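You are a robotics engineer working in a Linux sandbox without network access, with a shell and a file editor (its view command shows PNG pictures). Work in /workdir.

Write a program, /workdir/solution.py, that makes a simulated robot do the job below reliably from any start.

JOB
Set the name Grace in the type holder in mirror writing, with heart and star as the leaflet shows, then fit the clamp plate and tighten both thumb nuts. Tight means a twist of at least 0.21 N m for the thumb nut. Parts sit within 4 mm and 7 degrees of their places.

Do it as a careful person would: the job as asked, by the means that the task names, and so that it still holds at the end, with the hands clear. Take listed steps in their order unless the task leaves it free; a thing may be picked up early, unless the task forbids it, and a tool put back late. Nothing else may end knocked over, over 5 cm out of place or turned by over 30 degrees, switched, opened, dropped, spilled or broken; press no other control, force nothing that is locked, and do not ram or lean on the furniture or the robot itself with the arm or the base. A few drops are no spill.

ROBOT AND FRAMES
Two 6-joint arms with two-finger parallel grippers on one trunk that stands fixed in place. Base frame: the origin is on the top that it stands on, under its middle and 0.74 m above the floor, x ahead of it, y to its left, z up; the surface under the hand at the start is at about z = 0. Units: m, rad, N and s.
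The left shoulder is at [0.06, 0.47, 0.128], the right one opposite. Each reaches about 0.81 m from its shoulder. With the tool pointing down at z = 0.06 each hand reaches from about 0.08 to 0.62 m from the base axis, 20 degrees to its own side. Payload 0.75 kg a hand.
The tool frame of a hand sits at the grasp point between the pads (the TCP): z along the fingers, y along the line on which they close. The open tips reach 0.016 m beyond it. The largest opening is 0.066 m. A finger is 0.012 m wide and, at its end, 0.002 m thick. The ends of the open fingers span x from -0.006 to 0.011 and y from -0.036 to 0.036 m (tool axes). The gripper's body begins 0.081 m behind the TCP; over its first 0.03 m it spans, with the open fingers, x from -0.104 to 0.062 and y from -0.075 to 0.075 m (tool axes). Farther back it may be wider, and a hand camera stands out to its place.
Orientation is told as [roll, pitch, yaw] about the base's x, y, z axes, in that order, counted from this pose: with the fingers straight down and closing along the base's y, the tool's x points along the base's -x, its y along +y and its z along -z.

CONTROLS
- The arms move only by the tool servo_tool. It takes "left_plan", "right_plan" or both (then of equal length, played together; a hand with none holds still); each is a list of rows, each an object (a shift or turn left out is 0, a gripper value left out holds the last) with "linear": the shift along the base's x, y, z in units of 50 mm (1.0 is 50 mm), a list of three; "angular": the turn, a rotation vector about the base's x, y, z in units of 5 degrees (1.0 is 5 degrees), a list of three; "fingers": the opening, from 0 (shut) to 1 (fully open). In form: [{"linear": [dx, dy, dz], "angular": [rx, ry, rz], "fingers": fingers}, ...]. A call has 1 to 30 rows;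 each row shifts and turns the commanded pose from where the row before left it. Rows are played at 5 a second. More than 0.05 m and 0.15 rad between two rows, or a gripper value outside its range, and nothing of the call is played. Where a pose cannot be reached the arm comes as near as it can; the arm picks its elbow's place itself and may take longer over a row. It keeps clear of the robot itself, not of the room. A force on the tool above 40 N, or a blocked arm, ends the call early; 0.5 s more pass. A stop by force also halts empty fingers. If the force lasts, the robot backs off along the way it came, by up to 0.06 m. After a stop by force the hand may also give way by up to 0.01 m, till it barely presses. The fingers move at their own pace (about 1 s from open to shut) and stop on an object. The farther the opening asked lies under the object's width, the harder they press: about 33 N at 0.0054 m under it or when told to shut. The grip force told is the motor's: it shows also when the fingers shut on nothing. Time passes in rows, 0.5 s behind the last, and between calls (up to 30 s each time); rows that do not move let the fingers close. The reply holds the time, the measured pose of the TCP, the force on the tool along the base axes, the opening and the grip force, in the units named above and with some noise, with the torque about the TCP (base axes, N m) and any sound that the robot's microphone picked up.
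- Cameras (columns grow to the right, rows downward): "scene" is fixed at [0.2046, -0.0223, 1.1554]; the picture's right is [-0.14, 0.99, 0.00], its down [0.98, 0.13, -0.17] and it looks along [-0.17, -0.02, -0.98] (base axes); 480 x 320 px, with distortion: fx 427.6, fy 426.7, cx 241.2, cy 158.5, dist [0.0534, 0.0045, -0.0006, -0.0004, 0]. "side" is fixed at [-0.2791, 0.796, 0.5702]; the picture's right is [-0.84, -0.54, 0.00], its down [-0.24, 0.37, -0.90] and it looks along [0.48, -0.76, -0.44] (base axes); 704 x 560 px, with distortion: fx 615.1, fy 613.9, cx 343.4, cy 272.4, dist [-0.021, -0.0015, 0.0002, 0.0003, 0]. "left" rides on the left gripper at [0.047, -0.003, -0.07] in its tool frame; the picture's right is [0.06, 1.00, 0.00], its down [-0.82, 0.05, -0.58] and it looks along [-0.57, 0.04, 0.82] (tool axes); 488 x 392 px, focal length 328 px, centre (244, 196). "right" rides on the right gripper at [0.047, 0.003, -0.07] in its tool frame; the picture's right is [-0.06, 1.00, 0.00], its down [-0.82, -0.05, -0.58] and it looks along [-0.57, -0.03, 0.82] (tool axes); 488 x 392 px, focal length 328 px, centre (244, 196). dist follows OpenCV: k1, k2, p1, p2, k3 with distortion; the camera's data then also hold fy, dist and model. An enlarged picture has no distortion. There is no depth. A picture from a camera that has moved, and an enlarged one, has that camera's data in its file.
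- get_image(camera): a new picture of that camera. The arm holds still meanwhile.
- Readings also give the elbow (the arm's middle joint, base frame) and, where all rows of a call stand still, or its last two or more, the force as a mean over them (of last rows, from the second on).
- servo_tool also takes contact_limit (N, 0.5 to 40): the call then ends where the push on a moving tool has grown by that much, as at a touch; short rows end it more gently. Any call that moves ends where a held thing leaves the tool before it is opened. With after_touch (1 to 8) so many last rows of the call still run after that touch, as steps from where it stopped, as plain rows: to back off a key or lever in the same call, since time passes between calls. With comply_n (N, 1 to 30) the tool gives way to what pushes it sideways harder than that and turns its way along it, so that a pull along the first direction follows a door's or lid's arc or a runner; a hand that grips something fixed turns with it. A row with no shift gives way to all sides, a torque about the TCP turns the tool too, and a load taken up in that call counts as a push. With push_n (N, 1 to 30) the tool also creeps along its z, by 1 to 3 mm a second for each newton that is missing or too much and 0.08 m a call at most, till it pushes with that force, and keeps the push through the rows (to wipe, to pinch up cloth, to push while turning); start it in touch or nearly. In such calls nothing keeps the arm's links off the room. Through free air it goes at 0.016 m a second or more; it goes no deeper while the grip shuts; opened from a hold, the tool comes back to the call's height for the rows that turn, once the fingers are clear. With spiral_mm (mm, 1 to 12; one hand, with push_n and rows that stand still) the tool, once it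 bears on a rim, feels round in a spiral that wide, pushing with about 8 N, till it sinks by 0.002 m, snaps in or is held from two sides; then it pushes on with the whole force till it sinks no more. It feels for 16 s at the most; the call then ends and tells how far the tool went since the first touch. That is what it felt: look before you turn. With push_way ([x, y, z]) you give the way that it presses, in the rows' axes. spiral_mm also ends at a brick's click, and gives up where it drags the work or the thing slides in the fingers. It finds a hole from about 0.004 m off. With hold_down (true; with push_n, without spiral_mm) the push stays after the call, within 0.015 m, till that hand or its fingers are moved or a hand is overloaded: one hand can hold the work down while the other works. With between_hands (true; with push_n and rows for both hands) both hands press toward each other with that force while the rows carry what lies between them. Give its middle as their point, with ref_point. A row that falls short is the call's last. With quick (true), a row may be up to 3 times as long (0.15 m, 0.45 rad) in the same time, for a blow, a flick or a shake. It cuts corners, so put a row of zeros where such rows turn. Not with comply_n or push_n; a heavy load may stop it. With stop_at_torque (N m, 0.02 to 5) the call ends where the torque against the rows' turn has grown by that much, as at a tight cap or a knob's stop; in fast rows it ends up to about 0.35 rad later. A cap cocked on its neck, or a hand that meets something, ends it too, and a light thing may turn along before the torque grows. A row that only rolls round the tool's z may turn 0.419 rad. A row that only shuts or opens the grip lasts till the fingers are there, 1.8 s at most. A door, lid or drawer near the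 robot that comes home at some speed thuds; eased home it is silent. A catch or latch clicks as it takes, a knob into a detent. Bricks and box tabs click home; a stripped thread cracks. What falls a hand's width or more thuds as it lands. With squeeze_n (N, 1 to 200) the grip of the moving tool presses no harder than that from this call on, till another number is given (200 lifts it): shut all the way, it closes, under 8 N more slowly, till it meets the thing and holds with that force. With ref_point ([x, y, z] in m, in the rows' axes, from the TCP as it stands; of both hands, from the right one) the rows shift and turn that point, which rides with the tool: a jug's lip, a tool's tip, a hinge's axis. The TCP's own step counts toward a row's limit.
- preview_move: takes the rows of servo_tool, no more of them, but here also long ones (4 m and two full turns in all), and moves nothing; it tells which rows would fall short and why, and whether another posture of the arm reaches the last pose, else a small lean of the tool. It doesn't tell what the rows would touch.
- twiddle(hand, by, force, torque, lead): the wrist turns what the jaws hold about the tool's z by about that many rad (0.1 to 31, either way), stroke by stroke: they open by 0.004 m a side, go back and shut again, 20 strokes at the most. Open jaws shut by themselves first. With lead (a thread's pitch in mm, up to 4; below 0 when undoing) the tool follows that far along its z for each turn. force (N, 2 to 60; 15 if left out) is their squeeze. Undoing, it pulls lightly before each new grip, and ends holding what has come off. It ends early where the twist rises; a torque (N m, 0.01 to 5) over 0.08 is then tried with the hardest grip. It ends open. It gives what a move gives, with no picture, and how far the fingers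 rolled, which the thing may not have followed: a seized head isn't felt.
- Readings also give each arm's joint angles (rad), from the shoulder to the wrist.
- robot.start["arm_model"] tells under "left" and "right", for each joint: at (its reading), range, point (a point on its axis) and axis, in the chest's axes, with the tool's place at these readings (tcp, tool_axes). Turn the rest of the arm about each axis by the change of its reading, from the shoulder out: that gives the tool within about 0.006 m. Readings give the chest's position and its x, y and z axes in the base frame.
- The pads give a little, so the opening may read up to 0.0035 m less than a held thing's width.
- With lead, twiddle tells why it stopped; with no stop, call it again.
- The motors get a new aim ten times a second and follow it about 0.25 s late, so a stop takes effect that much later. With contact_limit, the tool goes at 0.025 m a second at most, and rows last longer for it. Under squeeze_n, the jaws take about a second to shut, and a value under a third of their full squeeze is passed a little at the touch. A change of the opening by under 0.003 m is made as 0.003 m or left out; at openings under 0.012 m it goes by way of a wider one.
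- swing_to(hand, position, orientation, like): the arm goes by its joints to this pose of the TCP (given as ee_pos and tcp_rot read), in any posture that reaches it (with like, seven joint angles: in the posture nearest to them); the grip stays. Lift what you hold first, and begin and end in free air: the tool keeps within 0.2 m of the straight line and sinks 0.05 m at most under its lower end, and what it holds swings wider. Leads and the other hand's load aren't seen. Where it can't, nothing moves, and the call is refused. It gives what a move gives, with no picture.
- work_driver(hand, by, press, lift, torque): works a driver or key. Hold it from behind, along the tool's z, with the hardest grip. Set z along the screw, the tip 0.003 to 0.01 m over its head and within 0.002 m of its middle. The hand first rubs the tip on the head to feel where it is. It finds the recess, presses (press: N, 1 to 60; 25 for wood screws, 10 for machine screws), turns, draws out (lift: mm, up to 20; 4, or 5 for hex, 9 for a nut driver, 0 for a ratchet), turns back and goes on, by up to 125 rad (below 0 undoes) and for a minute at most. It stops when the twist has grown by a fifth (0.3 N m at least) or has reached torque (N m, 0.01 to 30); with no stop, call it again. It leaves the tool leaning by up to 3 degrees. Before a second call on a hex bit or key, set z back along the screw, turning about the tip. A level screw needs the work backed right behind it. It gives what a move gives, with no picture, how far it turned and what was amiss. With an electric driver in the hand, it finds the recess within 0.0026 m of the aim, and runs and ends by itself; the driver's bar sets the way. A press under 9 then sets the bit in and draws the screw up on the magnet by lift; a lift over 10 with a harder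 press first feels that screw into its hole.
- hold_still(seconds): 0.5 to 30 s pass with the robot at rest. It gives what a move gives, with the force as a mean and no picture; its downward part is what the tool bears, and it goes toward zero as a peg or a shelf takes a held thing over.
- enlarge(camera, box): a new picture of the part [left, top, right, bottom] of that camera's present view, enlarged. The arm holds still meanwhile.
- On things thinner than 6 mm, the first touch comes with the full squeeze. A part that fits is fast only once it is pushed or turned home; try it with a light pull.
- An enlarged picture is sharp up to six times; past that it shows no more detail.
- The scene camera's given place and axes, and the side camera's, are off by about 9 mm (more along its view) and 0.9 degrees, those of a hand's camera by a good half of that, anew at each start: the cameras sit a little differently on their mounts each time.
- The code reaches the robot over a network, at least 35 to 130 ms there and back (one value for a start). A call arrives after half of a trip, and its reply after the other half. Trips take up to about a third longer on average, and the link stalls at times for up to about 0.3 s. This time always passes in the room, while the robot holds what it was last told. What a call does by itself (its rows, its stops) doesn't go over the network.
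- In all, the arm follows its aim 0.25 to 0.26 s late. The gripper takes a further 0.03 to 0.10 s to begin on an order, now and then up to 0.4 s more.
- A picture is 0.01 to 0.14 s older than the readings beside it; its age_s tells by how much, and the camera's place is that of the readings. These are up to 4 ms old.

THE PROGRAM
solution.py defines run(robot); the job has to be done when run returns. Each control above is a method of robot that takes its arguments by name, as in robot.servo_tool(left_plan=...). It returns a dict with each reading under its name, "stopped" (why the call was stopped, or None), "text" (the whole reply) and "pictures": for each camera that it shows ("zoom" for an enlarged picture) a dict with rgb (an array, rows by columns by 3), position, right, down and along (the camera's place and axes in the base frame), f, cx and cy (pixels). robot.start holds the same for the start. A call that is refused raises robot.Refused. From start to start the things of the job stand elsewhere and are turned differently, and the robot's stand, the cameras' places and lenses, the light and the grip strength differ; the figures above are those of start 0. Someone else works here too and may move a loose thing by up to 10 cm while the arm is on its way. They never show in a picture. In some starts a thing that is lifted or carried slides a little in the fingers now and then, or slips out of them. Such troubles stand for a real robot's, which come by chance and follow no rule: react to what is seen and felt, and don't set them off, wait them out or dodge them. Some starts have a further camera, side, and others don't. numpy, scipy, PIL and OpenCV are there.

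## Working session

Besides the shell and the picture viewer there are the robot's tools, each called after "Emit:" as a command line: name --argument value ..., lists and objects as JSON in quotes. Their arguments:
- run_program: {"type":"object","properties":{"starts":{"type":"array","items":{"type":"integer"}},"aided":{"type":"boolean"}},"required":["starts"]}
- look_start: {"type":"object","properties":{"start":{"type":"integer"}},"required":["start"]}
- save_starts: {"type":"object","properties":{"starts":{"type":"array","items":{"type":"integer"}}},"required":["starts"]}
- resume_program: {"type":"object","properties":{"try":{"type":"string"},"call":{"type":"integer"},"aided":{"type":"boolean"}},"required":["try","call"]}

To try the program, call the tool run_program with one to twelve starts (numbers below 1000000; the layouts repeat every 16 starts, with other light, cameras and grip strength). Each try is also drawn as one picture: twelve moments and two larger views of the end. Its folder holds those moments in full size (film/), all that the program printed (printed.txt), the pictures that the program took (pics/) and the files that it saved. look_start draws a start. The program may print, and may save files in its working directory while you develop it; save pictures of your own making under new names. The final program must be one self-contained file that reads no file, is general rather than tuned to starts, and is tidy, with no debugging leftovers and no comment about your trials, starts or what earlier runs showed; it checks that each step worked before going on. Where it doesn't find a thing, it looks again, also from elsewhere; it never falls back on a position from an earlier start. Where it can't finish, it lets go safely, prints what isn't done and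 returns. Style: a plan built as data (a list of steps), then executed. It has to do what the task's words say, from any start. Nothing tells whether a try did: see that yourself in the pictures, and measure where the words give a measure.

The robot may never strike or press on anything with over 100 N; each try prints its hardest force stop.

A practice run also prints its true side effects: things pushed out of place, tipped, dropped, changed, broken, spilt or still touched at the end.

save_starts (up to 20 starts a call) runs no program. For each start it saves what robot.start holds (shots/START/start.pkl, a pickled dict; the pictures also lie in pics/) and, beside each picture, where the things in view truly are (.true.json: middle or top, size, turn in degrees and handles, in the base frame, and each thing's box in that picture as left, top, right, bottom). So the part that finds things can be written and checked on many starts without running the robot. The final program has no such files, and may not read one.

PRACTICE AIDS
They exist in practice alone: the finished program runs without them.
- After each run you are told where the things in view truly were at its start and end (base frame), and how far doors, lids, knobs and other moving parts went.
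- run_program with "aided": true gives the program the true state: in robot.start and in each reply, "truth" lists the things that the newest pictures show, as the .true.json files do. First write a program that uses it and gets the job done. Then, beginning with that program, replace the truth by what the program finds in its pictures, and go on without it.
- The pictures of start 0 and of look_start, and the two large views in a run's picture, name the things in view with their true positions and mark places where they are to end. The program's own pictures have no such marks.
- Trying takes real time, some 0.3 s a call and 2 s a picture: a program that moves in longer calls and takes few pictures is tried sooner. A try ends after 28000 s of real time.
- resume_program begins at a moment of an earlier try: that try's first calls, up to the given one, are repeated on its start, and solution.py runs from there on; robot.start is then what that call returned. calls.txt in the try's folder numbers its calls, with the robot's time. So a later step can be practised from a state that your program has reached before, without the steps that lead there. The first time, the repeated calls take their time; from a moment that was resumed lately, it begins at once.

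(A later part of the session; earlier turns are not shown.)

```bash
cd /workdir && cat src/60_arm.py src/50_map.py
```

```text
# ------------------------------------------------------------------ the arms

DOWN = frame(np.diag([-1.0, 1.0, -1.0]))
JOINTS = [0, 1, 3, 4, 5, 6]
# How far friction holds each joint behind its command, and how much that grows with the hand's radius.
FRICTION_LAG, LAG_GROWTH = np.array([(2.5, 7.5, 5.5, 2, 3.5, 1.8), (0, 27, 0, 0, 0, 0)]) * 1e-3
SMALLEST_TURN, MOST_SAG = 1.5e-3, 0.08
LOCAL_ERROR = spread(1, 0.3)
FULL_OPENING = 66 * MM
FAST, SLOW = 28 * MM, 6 * MM
NEAREST, REACH = 0.158, 0.56


class Trouble(Exception):
    """A step did not work as meant."""


class Blocked(Trouble):
    """The hand rests on something before it is down."""


class Arm:
    """An arm with its gripper and camera. Poses given to it are true ones, as far as the map knows them.
    `command` is the pose that the robot was last told, `sag` how far the joints come to rest short of it."""

    def __init__(self, robot, world, side):
        self.robot, self.world, self.side = robot, world, side
        model, chest = robot.start["arm_model"][side], np.array(robot.start["chest position"])
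        self.zero = np.array(model["at"])[JOINTS]
        self.pivots, self.axes = np.array(model["point"])[JOINTS] + chest, unit(np.array(model["axis"])[JOINTS])
        self.rest = frame(squared(model["tool_axes"]), model["tcp"] + chest)
        self.shoulder = self.pivots[1] * (1, 1, 0)
        offsets, reach = np.diag((np.array([2, 1.5, 1.5, 3, 2.5, 2.5]) * DEG) ** 2), self.chain(self.zero)[1][:3]
        world.enter((side, "joints"), np.linalg.inv(np.linalg.inv(offsets) + reach.T @ reach / (5 * MM) ** 2))
        world.enter((side, "tool"), spread(3, 0.3))
        world.enter((side, "local"), LOCAL_ERROR)
        self.note(robot.start)
        self.command = level(self.reading[:3, 3], yaw_of(self.reading @ DOWN)) @ DOWN
        self.aim, self.sag = self.angles, self.solve(self.command, self.angles, true=False) - self.angles
        self.told_mount = invert(self.reading) @ View(robot.start["pictures"][side]).told
        self.mount = self.told_mount
        self.load, self.hold, self.adrift = None, np.eye(4), False

    def chain(self, angles):
        """The tool's pose at these joint angles, and its Jacobian."""
        turns = Rotation.from_rotvec(self.axes * (angles - self.zero)[:, None]).as_matrix()
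        pose, axes, pivots = np.eye(4), [], []
        for turn, axis, pivot in zip(turns, self.axes, self.pivots):
            axes.append(pose[:3, :3] @ axis)
            pivots.append(apply(pose, pivot))
            pose = pose @ frame(turn, pivot - turn @ pivot)
        pose = pose @ self.rest
        return pose, np.c_[np.cross(axes, pose[:3, 3] - pivots), axes].T

    def lever(self, pose, jacobian):
        return {"joints": jacobian, "tool": np.kron(np.eye(2), pose[:3, :3]), "local": np.eye(6)}

    def solve(self, pose, angles, true=True):
        """The joint readings, near the given ones, at which the tool has this true (or read) pose."""
        for _ in range(30):
            reading, jacobian = self.chain(angles)
            miss = gap(moved(reading, true * self.world.error_of(self.side, self.lever(reading, jacobian))), pose)
            step = np.linalg.solve(jacobian.T @ jacobian + 1e-6 * np.eye(6), jacobian.T @ miss)
            angles = angles + step * 0.3 / max(0.3, abs(step).max())
            if abs(step).max() < 1e-4:
                break
        return angles

    def note(self, reply):
        turn = Rotation.from_euler("xyz", reply[self.side + "_tcp_rot"]).as_matrix()
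        self.reading = frame(turn, reply[self.side + "_ee_pos"]) @ DOWN
        self.angles = self.solve(self.reading, np.array(reply[self.side + "_joint angles"])[JOINTS], true=False)
        self.opening = reply[self.side + "_gripper_width"]
        self.force = np.linalg.norm(reply[self.side + "_ft_force"])
        self.torque = -self.reading[:3, 2] @ reply[self.side + "_ft_torque"]

    @property
    def pose(self):
        return moved(self.reading, self.world.error_of(self.side, self.lever(*self.chain(self.angles))))

    @property
    def wrist(self):
        """The point of the wrist's axis that lies beside the tool's origin, in the tool's frame."""
        return shift(*-self.world.errors[self.world.slots[self.side, "tool"]][:2])

    def doubt(self, name, pose):
        """How far off a thing would seem to be, as a standard deviation, with the tool at this pose."""
        reading, jacobian = self.chain(self.solve(pose, self.angles))
        sight = Sight(None, self.side, reading, self.lever(reading, jacobian), self.mount)
        return math.sqrt(np.diag(self.world.expect(name, sight)[1])[:3].max())

    def polar(self, pose):
        """Radius, bearing and height about the shoulder's axis, and the tool's turn relative to that bearing."""
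        x, y, z = pose[:3, 3] - self.shoulder
        bearing = math.atan2(y, x)
        return np.r_[math.hypot(x, y), bearing, z, untwist(spin(Z, -bearing) @ pose @ DOWN)[3:]]

    def from_polar(self, polar):
        return level(self.shoulder, polar[1]) @ twist(np.r_[polar[0], 0, polar[2:]]) @ DOWN

    def path(self, poses, pace):
        """The pose for each row of a move through these poses, sweeping round the shoulder."""
        path = [self.pose]
        for pose in poses:
            start, end = self.polar(path[-1]), self.polar(pose)
            turn = np.linalg.norm(end[3:] - start[3:] + Z * (end[1] - start[1]))
            count = max(1, math.ceil(np.linalg.norm(gap(path[-1], pose)[:3]) / pace), math.ceil(turn / 0.12))
            path += [self.from_polar(polar) for polar in np.linspace(start, end, count + 1)[1:]]
        return path[1:]

    def reaches(self, *poses):
        """Whether the arm can go through these poses with something to spare."""
        if not NEAREST < self.polar(poses[-1] @ shift(z=-0.1))[0] < REACH:
            return False
        angles, readings = self.angles, []
        for pose in self.path(poses, 80 * MM):
            angles = self.solve(pose, angles)
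            readings.append(self.chain(angles + self.sag)[0])
        readings = [self.command] + readings[::-math.ceil(len(readings) / 30)][::-1]
        rows = [row_of(gap(*pair)) for pair in zip(readings, readings[1:])]
        try:
            return "every row is in reach" in self.robot.preview_move(**{self.side + "_plan": rows})["text"]
        except self.robot.Refused:
            return False

    def move(self, *poses, pace=FAST, opening=None, touching=False):
        """Go through the poses. Each joint is led by its lag, given time to arrive and then left slack.
        Raises Trouble if the robot ends the move early."""
        if self.adrift:
            self.settle()
        before, self.aim, commands, heading = self.reading, self.angles, [], np.zeros(6)
        for pose in self.path(poses, pace):
            last, self.aim = self.aim, self.solve(pose, self.aim)
            change = np.clip((self.aim - last) / SMALLEST_TURN, -1, 1)
            heading = np.where(change * heading > 0, np.clip(heading + change, -1, 1), change)
            commands.append(self.aim + (FRICTION_LAG + LAG_GROWTH * self.polar(pose)[0]) * heading)
        stopped = self.play(self.rows(commands + [commands[-1]] * (2 if pace > SLOW else 1) + [self.aim], opening))
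        way, miss = gap(before, self.reading), gap(self.chain(self.aim)[0], self.reading)
        kept = math.exp(-np.linalg.norm(way[:3]) / 0.4 - np.linalg.norm(way[3:]) / 3 - 0.05 * touching)
        self.world.fade((self.side, "local"), kept, LOCAL_ERROR)
        if stopped:
            raise Trouble(f"the {self.side} arm was stopped: {stopped}")
        if not touching:
            astray = np.linalg.norm(miss[:3]) > 5 * MM or np.linalg.norm(miss[3:]) > DEG
            self.sag = np.clip(self.sag + (self.aim - self.angles) * (1 if astray else 0.5), -MOST_SAG, MOST_SAG)

    def settle(self):
        """Tell the robot outright the pose that it is in, so that its command is known again."""
        command = self.chain(self.angles + self.sag)[0]
        turn = Rotation.from_matrix((command @ DOWN)[:3, :3]).as_euler("xyz")
        with suppress(self.robot.Refused):
            reply = self.robot.swing_to(hand=self.side, position=command[:3, 3].tolist(), orientation=turn.tolist(),
                                        like=np.insert(self.angles, 2, 0).tolist())
            self.note(reply)
            if not reply["stopped"]:
                self.command, self.adrift = command, False

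    def roll(self, angle, **options):
        """Turn the wrist alone, about the tool's z."""
        halves = [self.aim + np.eye(6)[5] * angle * part for part in (0.5, 1)]
        self.aim = halves[1]
        if self.play(self.rows(halves, turn=0.44 if "quick" in options else 0.148), **options):
            self.aim = np.r_[halves[1][:5], self.angles[5]]

    def grip(self, opening):
        self.play([row_of(np.zeros(6), opening)])

    def rows(self, commands, opening=None, turn=0.148):
        """The rows that take the joints through these angles."""
        rows = []
        for angles in commands:
            step = gap(self.command, self.chain(angles + self.sag)[0])
            parts = math.ceil(max(np.linalg.norm(step[:3]) / 0.048, np.linalg.norm(step[3:]) / turn, 1))
            rows += [row_of(step / parts, opening)] * parts
            self.command = moved(self.command, step)
        return rows

    def play(self, rows, **options):
        """Gives the reason if the robot ends the rows early. It then goes on from where the arm is."""
        for first in range(0, len(rows), 30):
            reply = self.robot.servo_tool(**{self.side + "_plan": rows[first:first + 30]}, **options)
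            self.note(reply)
            if reply["stopped"] or "out of reach" in reply["text"]:
                self.aim, self.command, self.adrift = self.angles, self.chain(self.angles + self.sag / 2)[0], True
            if reply["stopped"]:
                return reply["stopped"]
        return None

    def look(self):
        view = View(self.robot.get_image(camera=self.side)["pictures"][self.side])
        self.reading = view.told @ invert(self.told_mount)
        self.angles = self.solve(self.reading, self.angles, true=False)
        for body in finger_bodies(self.opening):
            view.blank(apply(invert(self.mount), body))
        return Sight(view, self.side, self.reading, self.lever(*self.chain(self.angles)), self.mount)

    def calibrate(self):
        """Find how the camera sits on the hand from the outline of the fingers. Tells whether that worked."""
        view, fingers = View(self.robot.get_image(camera=self.side)["pictures"][self.side]), finger_shape(self.opening)
        told = invert(self.told_mount)
        found = max((fit(fingers, view, told, spread(6, 0.35), reach=7 * MM, start=shift(x * MM, y * MM) @ told)
                     for x in (-6, 0, 6) for y in (-6, 0, 6)), key=lambda found: found.count)
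        self.mount = invert(found.pose)
        return found.share > 0.8


def row_of(step, opening=None):
    row = {"linear": (step[:3] / 0.05).tolist(), "angular": (step[3:] / (5 * DEG)).tolist()}
    return row if opening is None else {**row, "fingers": min(1.0, opening / FULL_OPENING)}


# ------------------------------------------------------------------ the map

# A picture, who took it, where its carrier was read to be, how that reading errs, and the camera's pose on it.
Sight = namedtuple("Sight", "view sensor reading lever mount")


class Map:
    """One Kalman filter over the poses of the things and the errors of the arms and cameras that see them."""

    def __init__(self):
        self.slots, self.poses = {}, {}
        self.errors, self.covariance = np.zeros(0), np.zeros((0, 0))

    def enter(self, name, covariance):
        """Give an entry this uncertainty, untied from all the others."""
        if name not in self.slots:
            self.slots[name] = len(self.errors) + np.arange(len(covariance))
            self.errors = np.r_[self.errors, np.zeros(len(covariance))]
            self.covariance = block_diag(self.covariance, covariance)
        self.fade(name, 0, covariance)

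    def fade(self, name, kept, covariance):
        slot = self.slots[name]
        self.errors[slot] *= kept
        self.covariance[slot] *= kept
        self.covariance[:, slot] *= kept
        self.covariance[np.ix_(slot, slot)] += (1 - kept ** 2) * covariance

    def loosen(self, name, covariance):
        self.covariance[np.ix_(self.slots[name], self.slots[name])] += covariance

    def put(self, name, pose, doubt):
        self.poses[name] = pose
        self.enter(name, doubt)

    def put_on(self, base, name, offset, doubt):
        """Enter a thing by its pose on another one, whose uncertainty it shares."""
        self.put(name, self.poses[base] @ offset, doubt)
        carry, back = np.eye(len(self.errors)), invert(offset)
        lever = np.kron(np.eye(2), back[:3, :3])
        lever[:3, 3:] = np.cross(np.eye(3), back[:3, 3]) @ back[:3, :3]
        carry[np.ix_(self.slots[name], self.slots[base])] = lever
        self.covariance = carry @ self.covariance @ carry.T

    def error_of(self, sensor, lever):
        """How far the truth lies from a reading. The lever holds a matrix for each entry that it depends on."""
        return sum(matrix @ self.errors[self.slots[sensor, part]] for part, matrix in lever.items())

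    def carrier(self, sight):
        return moved(sight.reading, self.error_of(sight.sensor, sight.lever))

    def camera(self, sight):
        return self.carrier(sight) @ sight.mount

    def expect(self, name, sight):
        """The thing's pose before the camera, its uncertainty, and how it depends on the entries."""
        pose, carrier = self.poses[name], self.carrier(sight)
        along = np.kron(np.eye(2), pose[:3, :3].T)
        along[:3, 3:] = pose[:3, :3].T @ np.cross(np.eye(3), carrier[:3, 3] - pose[:3, 3])
        slope = np.zeros((6, len(self.errors)))
        slope[:, self.slots[name]] = np.eye(6)
        for part, matrix in sight.lever.items():
            slope[:, self.slots[sight.sensor, part]] = -along @ matrix
        doubt = slope @ self.covariance @ slope.T + spread(0.1, 0.15)
        return invert(carrier @ sight.mount) @ pose, doubt, slope

    def sighted(self, name, sight, pose, doubt):
        """Enter a thing anew of which a picture shows only the direction and the yaw."""
        camera = self.camera(sight)
        ray = unit(apply(invert(pose), camera[:3, 3]))
        information = block_diag((np.eye(3) - np.outer(ray, ray)) / (2.5 * MM) ** 2, np.diag([0, 0, 1 / (2.5 * DEG) ** 2]))
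        self.put(name, pose, doubt + spread((200, 200, 0), (0, 0, 30)))
        self.learn(name, sight, Fit(invert(camera) @ pose, 1.0, 0, information))

    def learn(self, name, sight, found):
        """Take in a fit that was made with the expected pose and its uncertainty."""
        guess, doubt, slope = self.expect(name, sight)
        tie = self.covariance @ slope.T
        self.errors += tie @ np.linalg.solve(doubt, untwist(invert(guess) @ found.pose))
        self.covariance -= tie @ np.linalg.solve(np.eye(6) + found.information @ doubt, found.information) @ tie.T
        self.covariance = (self.covariance + self.covariance.T) / 2
        for thing in self.poses:
            self.poses[thing] = self.poses[thing] @ twist(self.errors[self.slots[thing]])
            self.errors[self.slots[thing]] = 0
```

```bash
cd /workdir && cat dev/tr.sh; cat build.sh; cat dev/tail.py; ls runs/042_start117 | head; cat runs/042_start117/printed.txt | head -30; cat runs/042_start116/printed.txt | head -30
```

```text
#!/bin/sh
# brief trace: tr.sh RUN [pattern to drop]
grep -v -E "${2:- go | roll | enter |swing_to}" /workdir/runs/$1*/trace.txt | sed 's/\[.A., .*\] unsure/unsure/' | cut -c1-${W:-170}
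#!/bin/sh
# ./build.sh            final program;  ./build.sh dev [extra files]   with logging
cd /workdir
if [ "$1" = dev ]; then shift; cat src/*.py "$@" dev/tail.py > solution.py; else cat src/*.py > solution.py; fi
python3 -m py_compile solution.py && wc -l solution.py


# ---- dev only
import pickle as _pickle, time as _time, traceback as _tb, base64 as _b64, zlib as _z
np.set_printoptions(precision=2, suppress=True, linewidth=200)
def mmdeg(v): return np.r_[v[:3]*1e3, np.degrees(v[3:])]
class _Log:
    def __init__(s, robot):
        s.r=robot; s.log=[('start',{},s.strip(robot.start))]; s.start=robot.start; s.Refused=robot.Refused; s.notes=[]; s.last=robot.start; s.lines=[]; s.base=globals().get('BASE',0)
    def strip(s, r):
        d=dict(r); d['pictures']={c:{k:v for k,v in p.items() if k!='rgb'} for c,p in r.get('pictures',{}).items()}; return d
    def __getattr__(s, name):
        def f(**k):
            try: r=getattr(s.r,name)(**k)
            except s.Refused as e:
                s.log.append((name,k,{'refused':str(e)})); s.say('REFUSED',name,e); raise
            s.log.append((name,k,s.strip(r)))
            if 'time' in r: s.last=r
            if r.get('stopped') or name=='swing_to' or (name!='preview_move' and 'out of reach' in r.get('text','')) or 'sound' in r.get('text',''): s.say('  !',name,r.get('stopped'),[l for l in r['text'].split('\n') if 'sound' in l or 'rolled' in l])
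            return r
        return f
    def say(s,*a): s.lines.append('%d t%.0f '%(len(s.log)-1,s.last.get('time',0))+' '.join(str(x) for x in a))
    def save(s): _pickle.dump((s.log,s.notes),open('log.pkl','wb')); open('trace.txt','w').write('\n'.join(s.lines)+'\n')
_locate=locate
def locate(shape,view,guess,doubt,screens=()):
    t=_time.process_time(); f=_locate(shape,view,guess,doubt,screens)
    nm=lambda sh:next(k for k,v in {**TYPES,**{k:v for k,v in globals().items() if isinstance(v,Shape)},**{k:v for k,v in SHAPES.items() if ' on its ' in k}}.items() if v is sh)
    LOG.notes.append(dict(kind='fit',call=len(LOG.log)-1,shape=nm(shape),guess=guess,doubt=doubt,fit=tuple(f),screens=[(nm(a),b) for a,b in screens],clear=cv2.imencode('.png',view.clear)[1],cpu=_time.process_time()-t))
    return f
def _trace(cls,name,show):
    f=getattr(cls,name)
    def g(self,*a,**k):
        r=f(self,*a,**k); LOG.say(' ',name,*show(self,r,*a)); return r
    setattr(cls,name,g)
def _fits(): return ' '.join('%s%.2f'%(n['shape'][:2],n['fit'][1]) for n in LOG.notes if n['kind']=='fit' and n['call']==len(LOG.log)-1)
_trace(Hands,'go',lambda s,r,arm,anchor,goal,marks:(arm.side[0],anchor,(goal[:3,3]*1e3).round(1),'miss',mmdeg(r).round(1),'F',LOG.last.get(arm.side+'_ft_force'),_fits()))
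_trace(Hands,'pick',lambda s,r,arm,name,*a:(arm.side,name,r,mmdeg(untwist(DOWN@arm.hold)).round(1),arm.opening))
_trace(Hands,'put_down',lambda s,r,arm,*a:(arm.side,*a[:1],LOG.last[arm.side+'_ft_force']))
def _best():
    N=[n for n in LOG.notes if n['kind']=='fit' and n['call']==len(LOG.log)-1]; b={}
    for x,y in zip(N[::2],N[1::2]): b[x['shape'][-4:]]=max(b.get(x['shape'][-4:],(0,)),(round((x['fit'][1]+y['fit'][1])/2,2),round(x['fit'][1],2),round(y['fit'][1],2)))
    return b
_trace(Hands,'inspect',lambda s,r,name:(r,mmdeg(untwist(s.world.poses[r])).round(),_best()))
_trace(Hands,'take_in',lambda s,r,chart,sight:(sorted(s.known),'unsure',s.unsure,'room %.3f'%s.room,[s.world.poses[k][:2,3].round(2) for k in('spot','yard') if k in s.world.poses],' '.join('%s%.2f'%(r[1][:2],r[0]+.7) for r in sorted(getattr(chart,'readings',[]),key=lambda r:-r[0])[:11])))
_trace(Hands,'drag',lambda s,r,arm,name:(name,s.chart.way_out(s.world.poses[name]),[l[2].get(arm.side+'_ft_force') for l in LOG.log[-4:]]))
_trace(Job,'stroke',lambda s,r,name,*a:(name,r,mmdeg(untwist(s.in_holder(name))).round(1),_fits(),'tool',mmdeg(s.world.errors[s.world.slots['right','tool']]).round(2),'sag',(s.right.sag*1e3).round()))
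_trace(Job,'hover',lambda s,r,*a:(_fits(),'rowX',np.array([s.in_holder(n)[0,3]*1e3 for n in s.placed if n in ROW]).round(1)))
_enter=Job.enter
def _e(s,entry,*a): LOG.say('  enter',(entry[:3,3]*1e3).round(1)); return _enter(s,entry,*a)
Job.enter=_e
_trace(Job,'check',lambda s,r,name,goal,*a:(name,mmdeg(gap(goal,s.in_holder(name))).round(1),_fits()))
_trace(Arm,'roll',lambda s,r,a:(round(a/DEG),'T',round(s.torque,2),'F',LOG.last['right_ft_force'],'pos',(s.reading[:3,3]*1e3).round(1),np.degrees(s.reading[:2,2]).round(1),s.opening))
_print=print
def print(*a): LOG.say('##',*a); _print(LOG.lines[-1][:220])
def _state(job): return dict(world=job.world.__dict__,arms=[{k:v for k,v in a.__dict__.items() if k not in('robot','world')} for a in job.arms],job={k:v for k,v in job.__dict__.items() if k not in('robot','world','arms','left','right','chart')})
_attempt=attempt
def attempt(job,words,action,name):
    LOG.say('STEP',words); LOG.notes.append(dict(kind='state',call=len(LOG.log)-1+LOG.base,step=words,state=_pickle.dumps(_state(job))))
    r=_attempt(job,words,action,name); LOG.save(); return r
if 'STATE' in globals():
    def _init(job,robot):
        S=_pickle.loads(_z.decompress(_b64.b64decode(STATE))); job.robot=robot; job.world=Map(); job.world.__dict__.update(S['world']); job.unsure=set(); job.barren=[]; job.__dict__.update(S['job'])
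        job.arms=job.left,job.right=[Arm.__new__(Arm) for _ in range(2)]
        for a,d in zip(job.arms,S['arms']): a.__dict__.update(d,robot=robot,world=job.world)
        if 'LOST' in globals():
            for a in job.arms:
                a.note(robot.start); a.aim=a.angles; a.command=a.chain(a.angles+a.sag)[0]; a.adrift=True
            a=getattr(job,LOST[0]); a.load=LOST[1]; a.hold=invert(HALF_TURN@grasp_of(LOST[1])); a.settle(); a.grip(0); job.recover()
    Job.__init__=_init; PLAN=PLAN[([p[0] for p in PLAN]+['clear the hands']).index(STEP):]
if 'UNTIL' in globals(): PLAN=PLAN[:[p[0] for p in PLAN].index(UNTIL)+1]
_run=run
def run(robot):
    global LOG
    LOG=_Log(robot)
    try: _run(LOG)
    except Exception: _print(_tb.format_exc())
    finally:
        LOG.save(); _print('calls',len(LOG.log),'time',LOG.last['time'],'cpu',round(_time.process_time(),1))
calls.txt
film
film.png
log.pkl
pics
printed.txt
solution.py
trace.txt
430 t502 ## set the type heart: heart does not sit right
604 t666 ## screw on the far nut: far nut does not go in
688 t732 ## screw on the far nut: far nut does not go in
1049 t1205 ## Done.
calls 1050 time 1204.8 cpu 60.1
422 t521 ## fit the clamp plate: the right arm was stopped: stopped in row 14 (right hand): the held thing left the tool; the commanded pose is now the measured one
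464 t576 ## fit the clamp plate: the fingers did not close on plate
471 t583 ## fit the clamp plate: plate is not where it was
857 t1072 ## Done.
calls 858 time 1072.0 cpu 64.6
```

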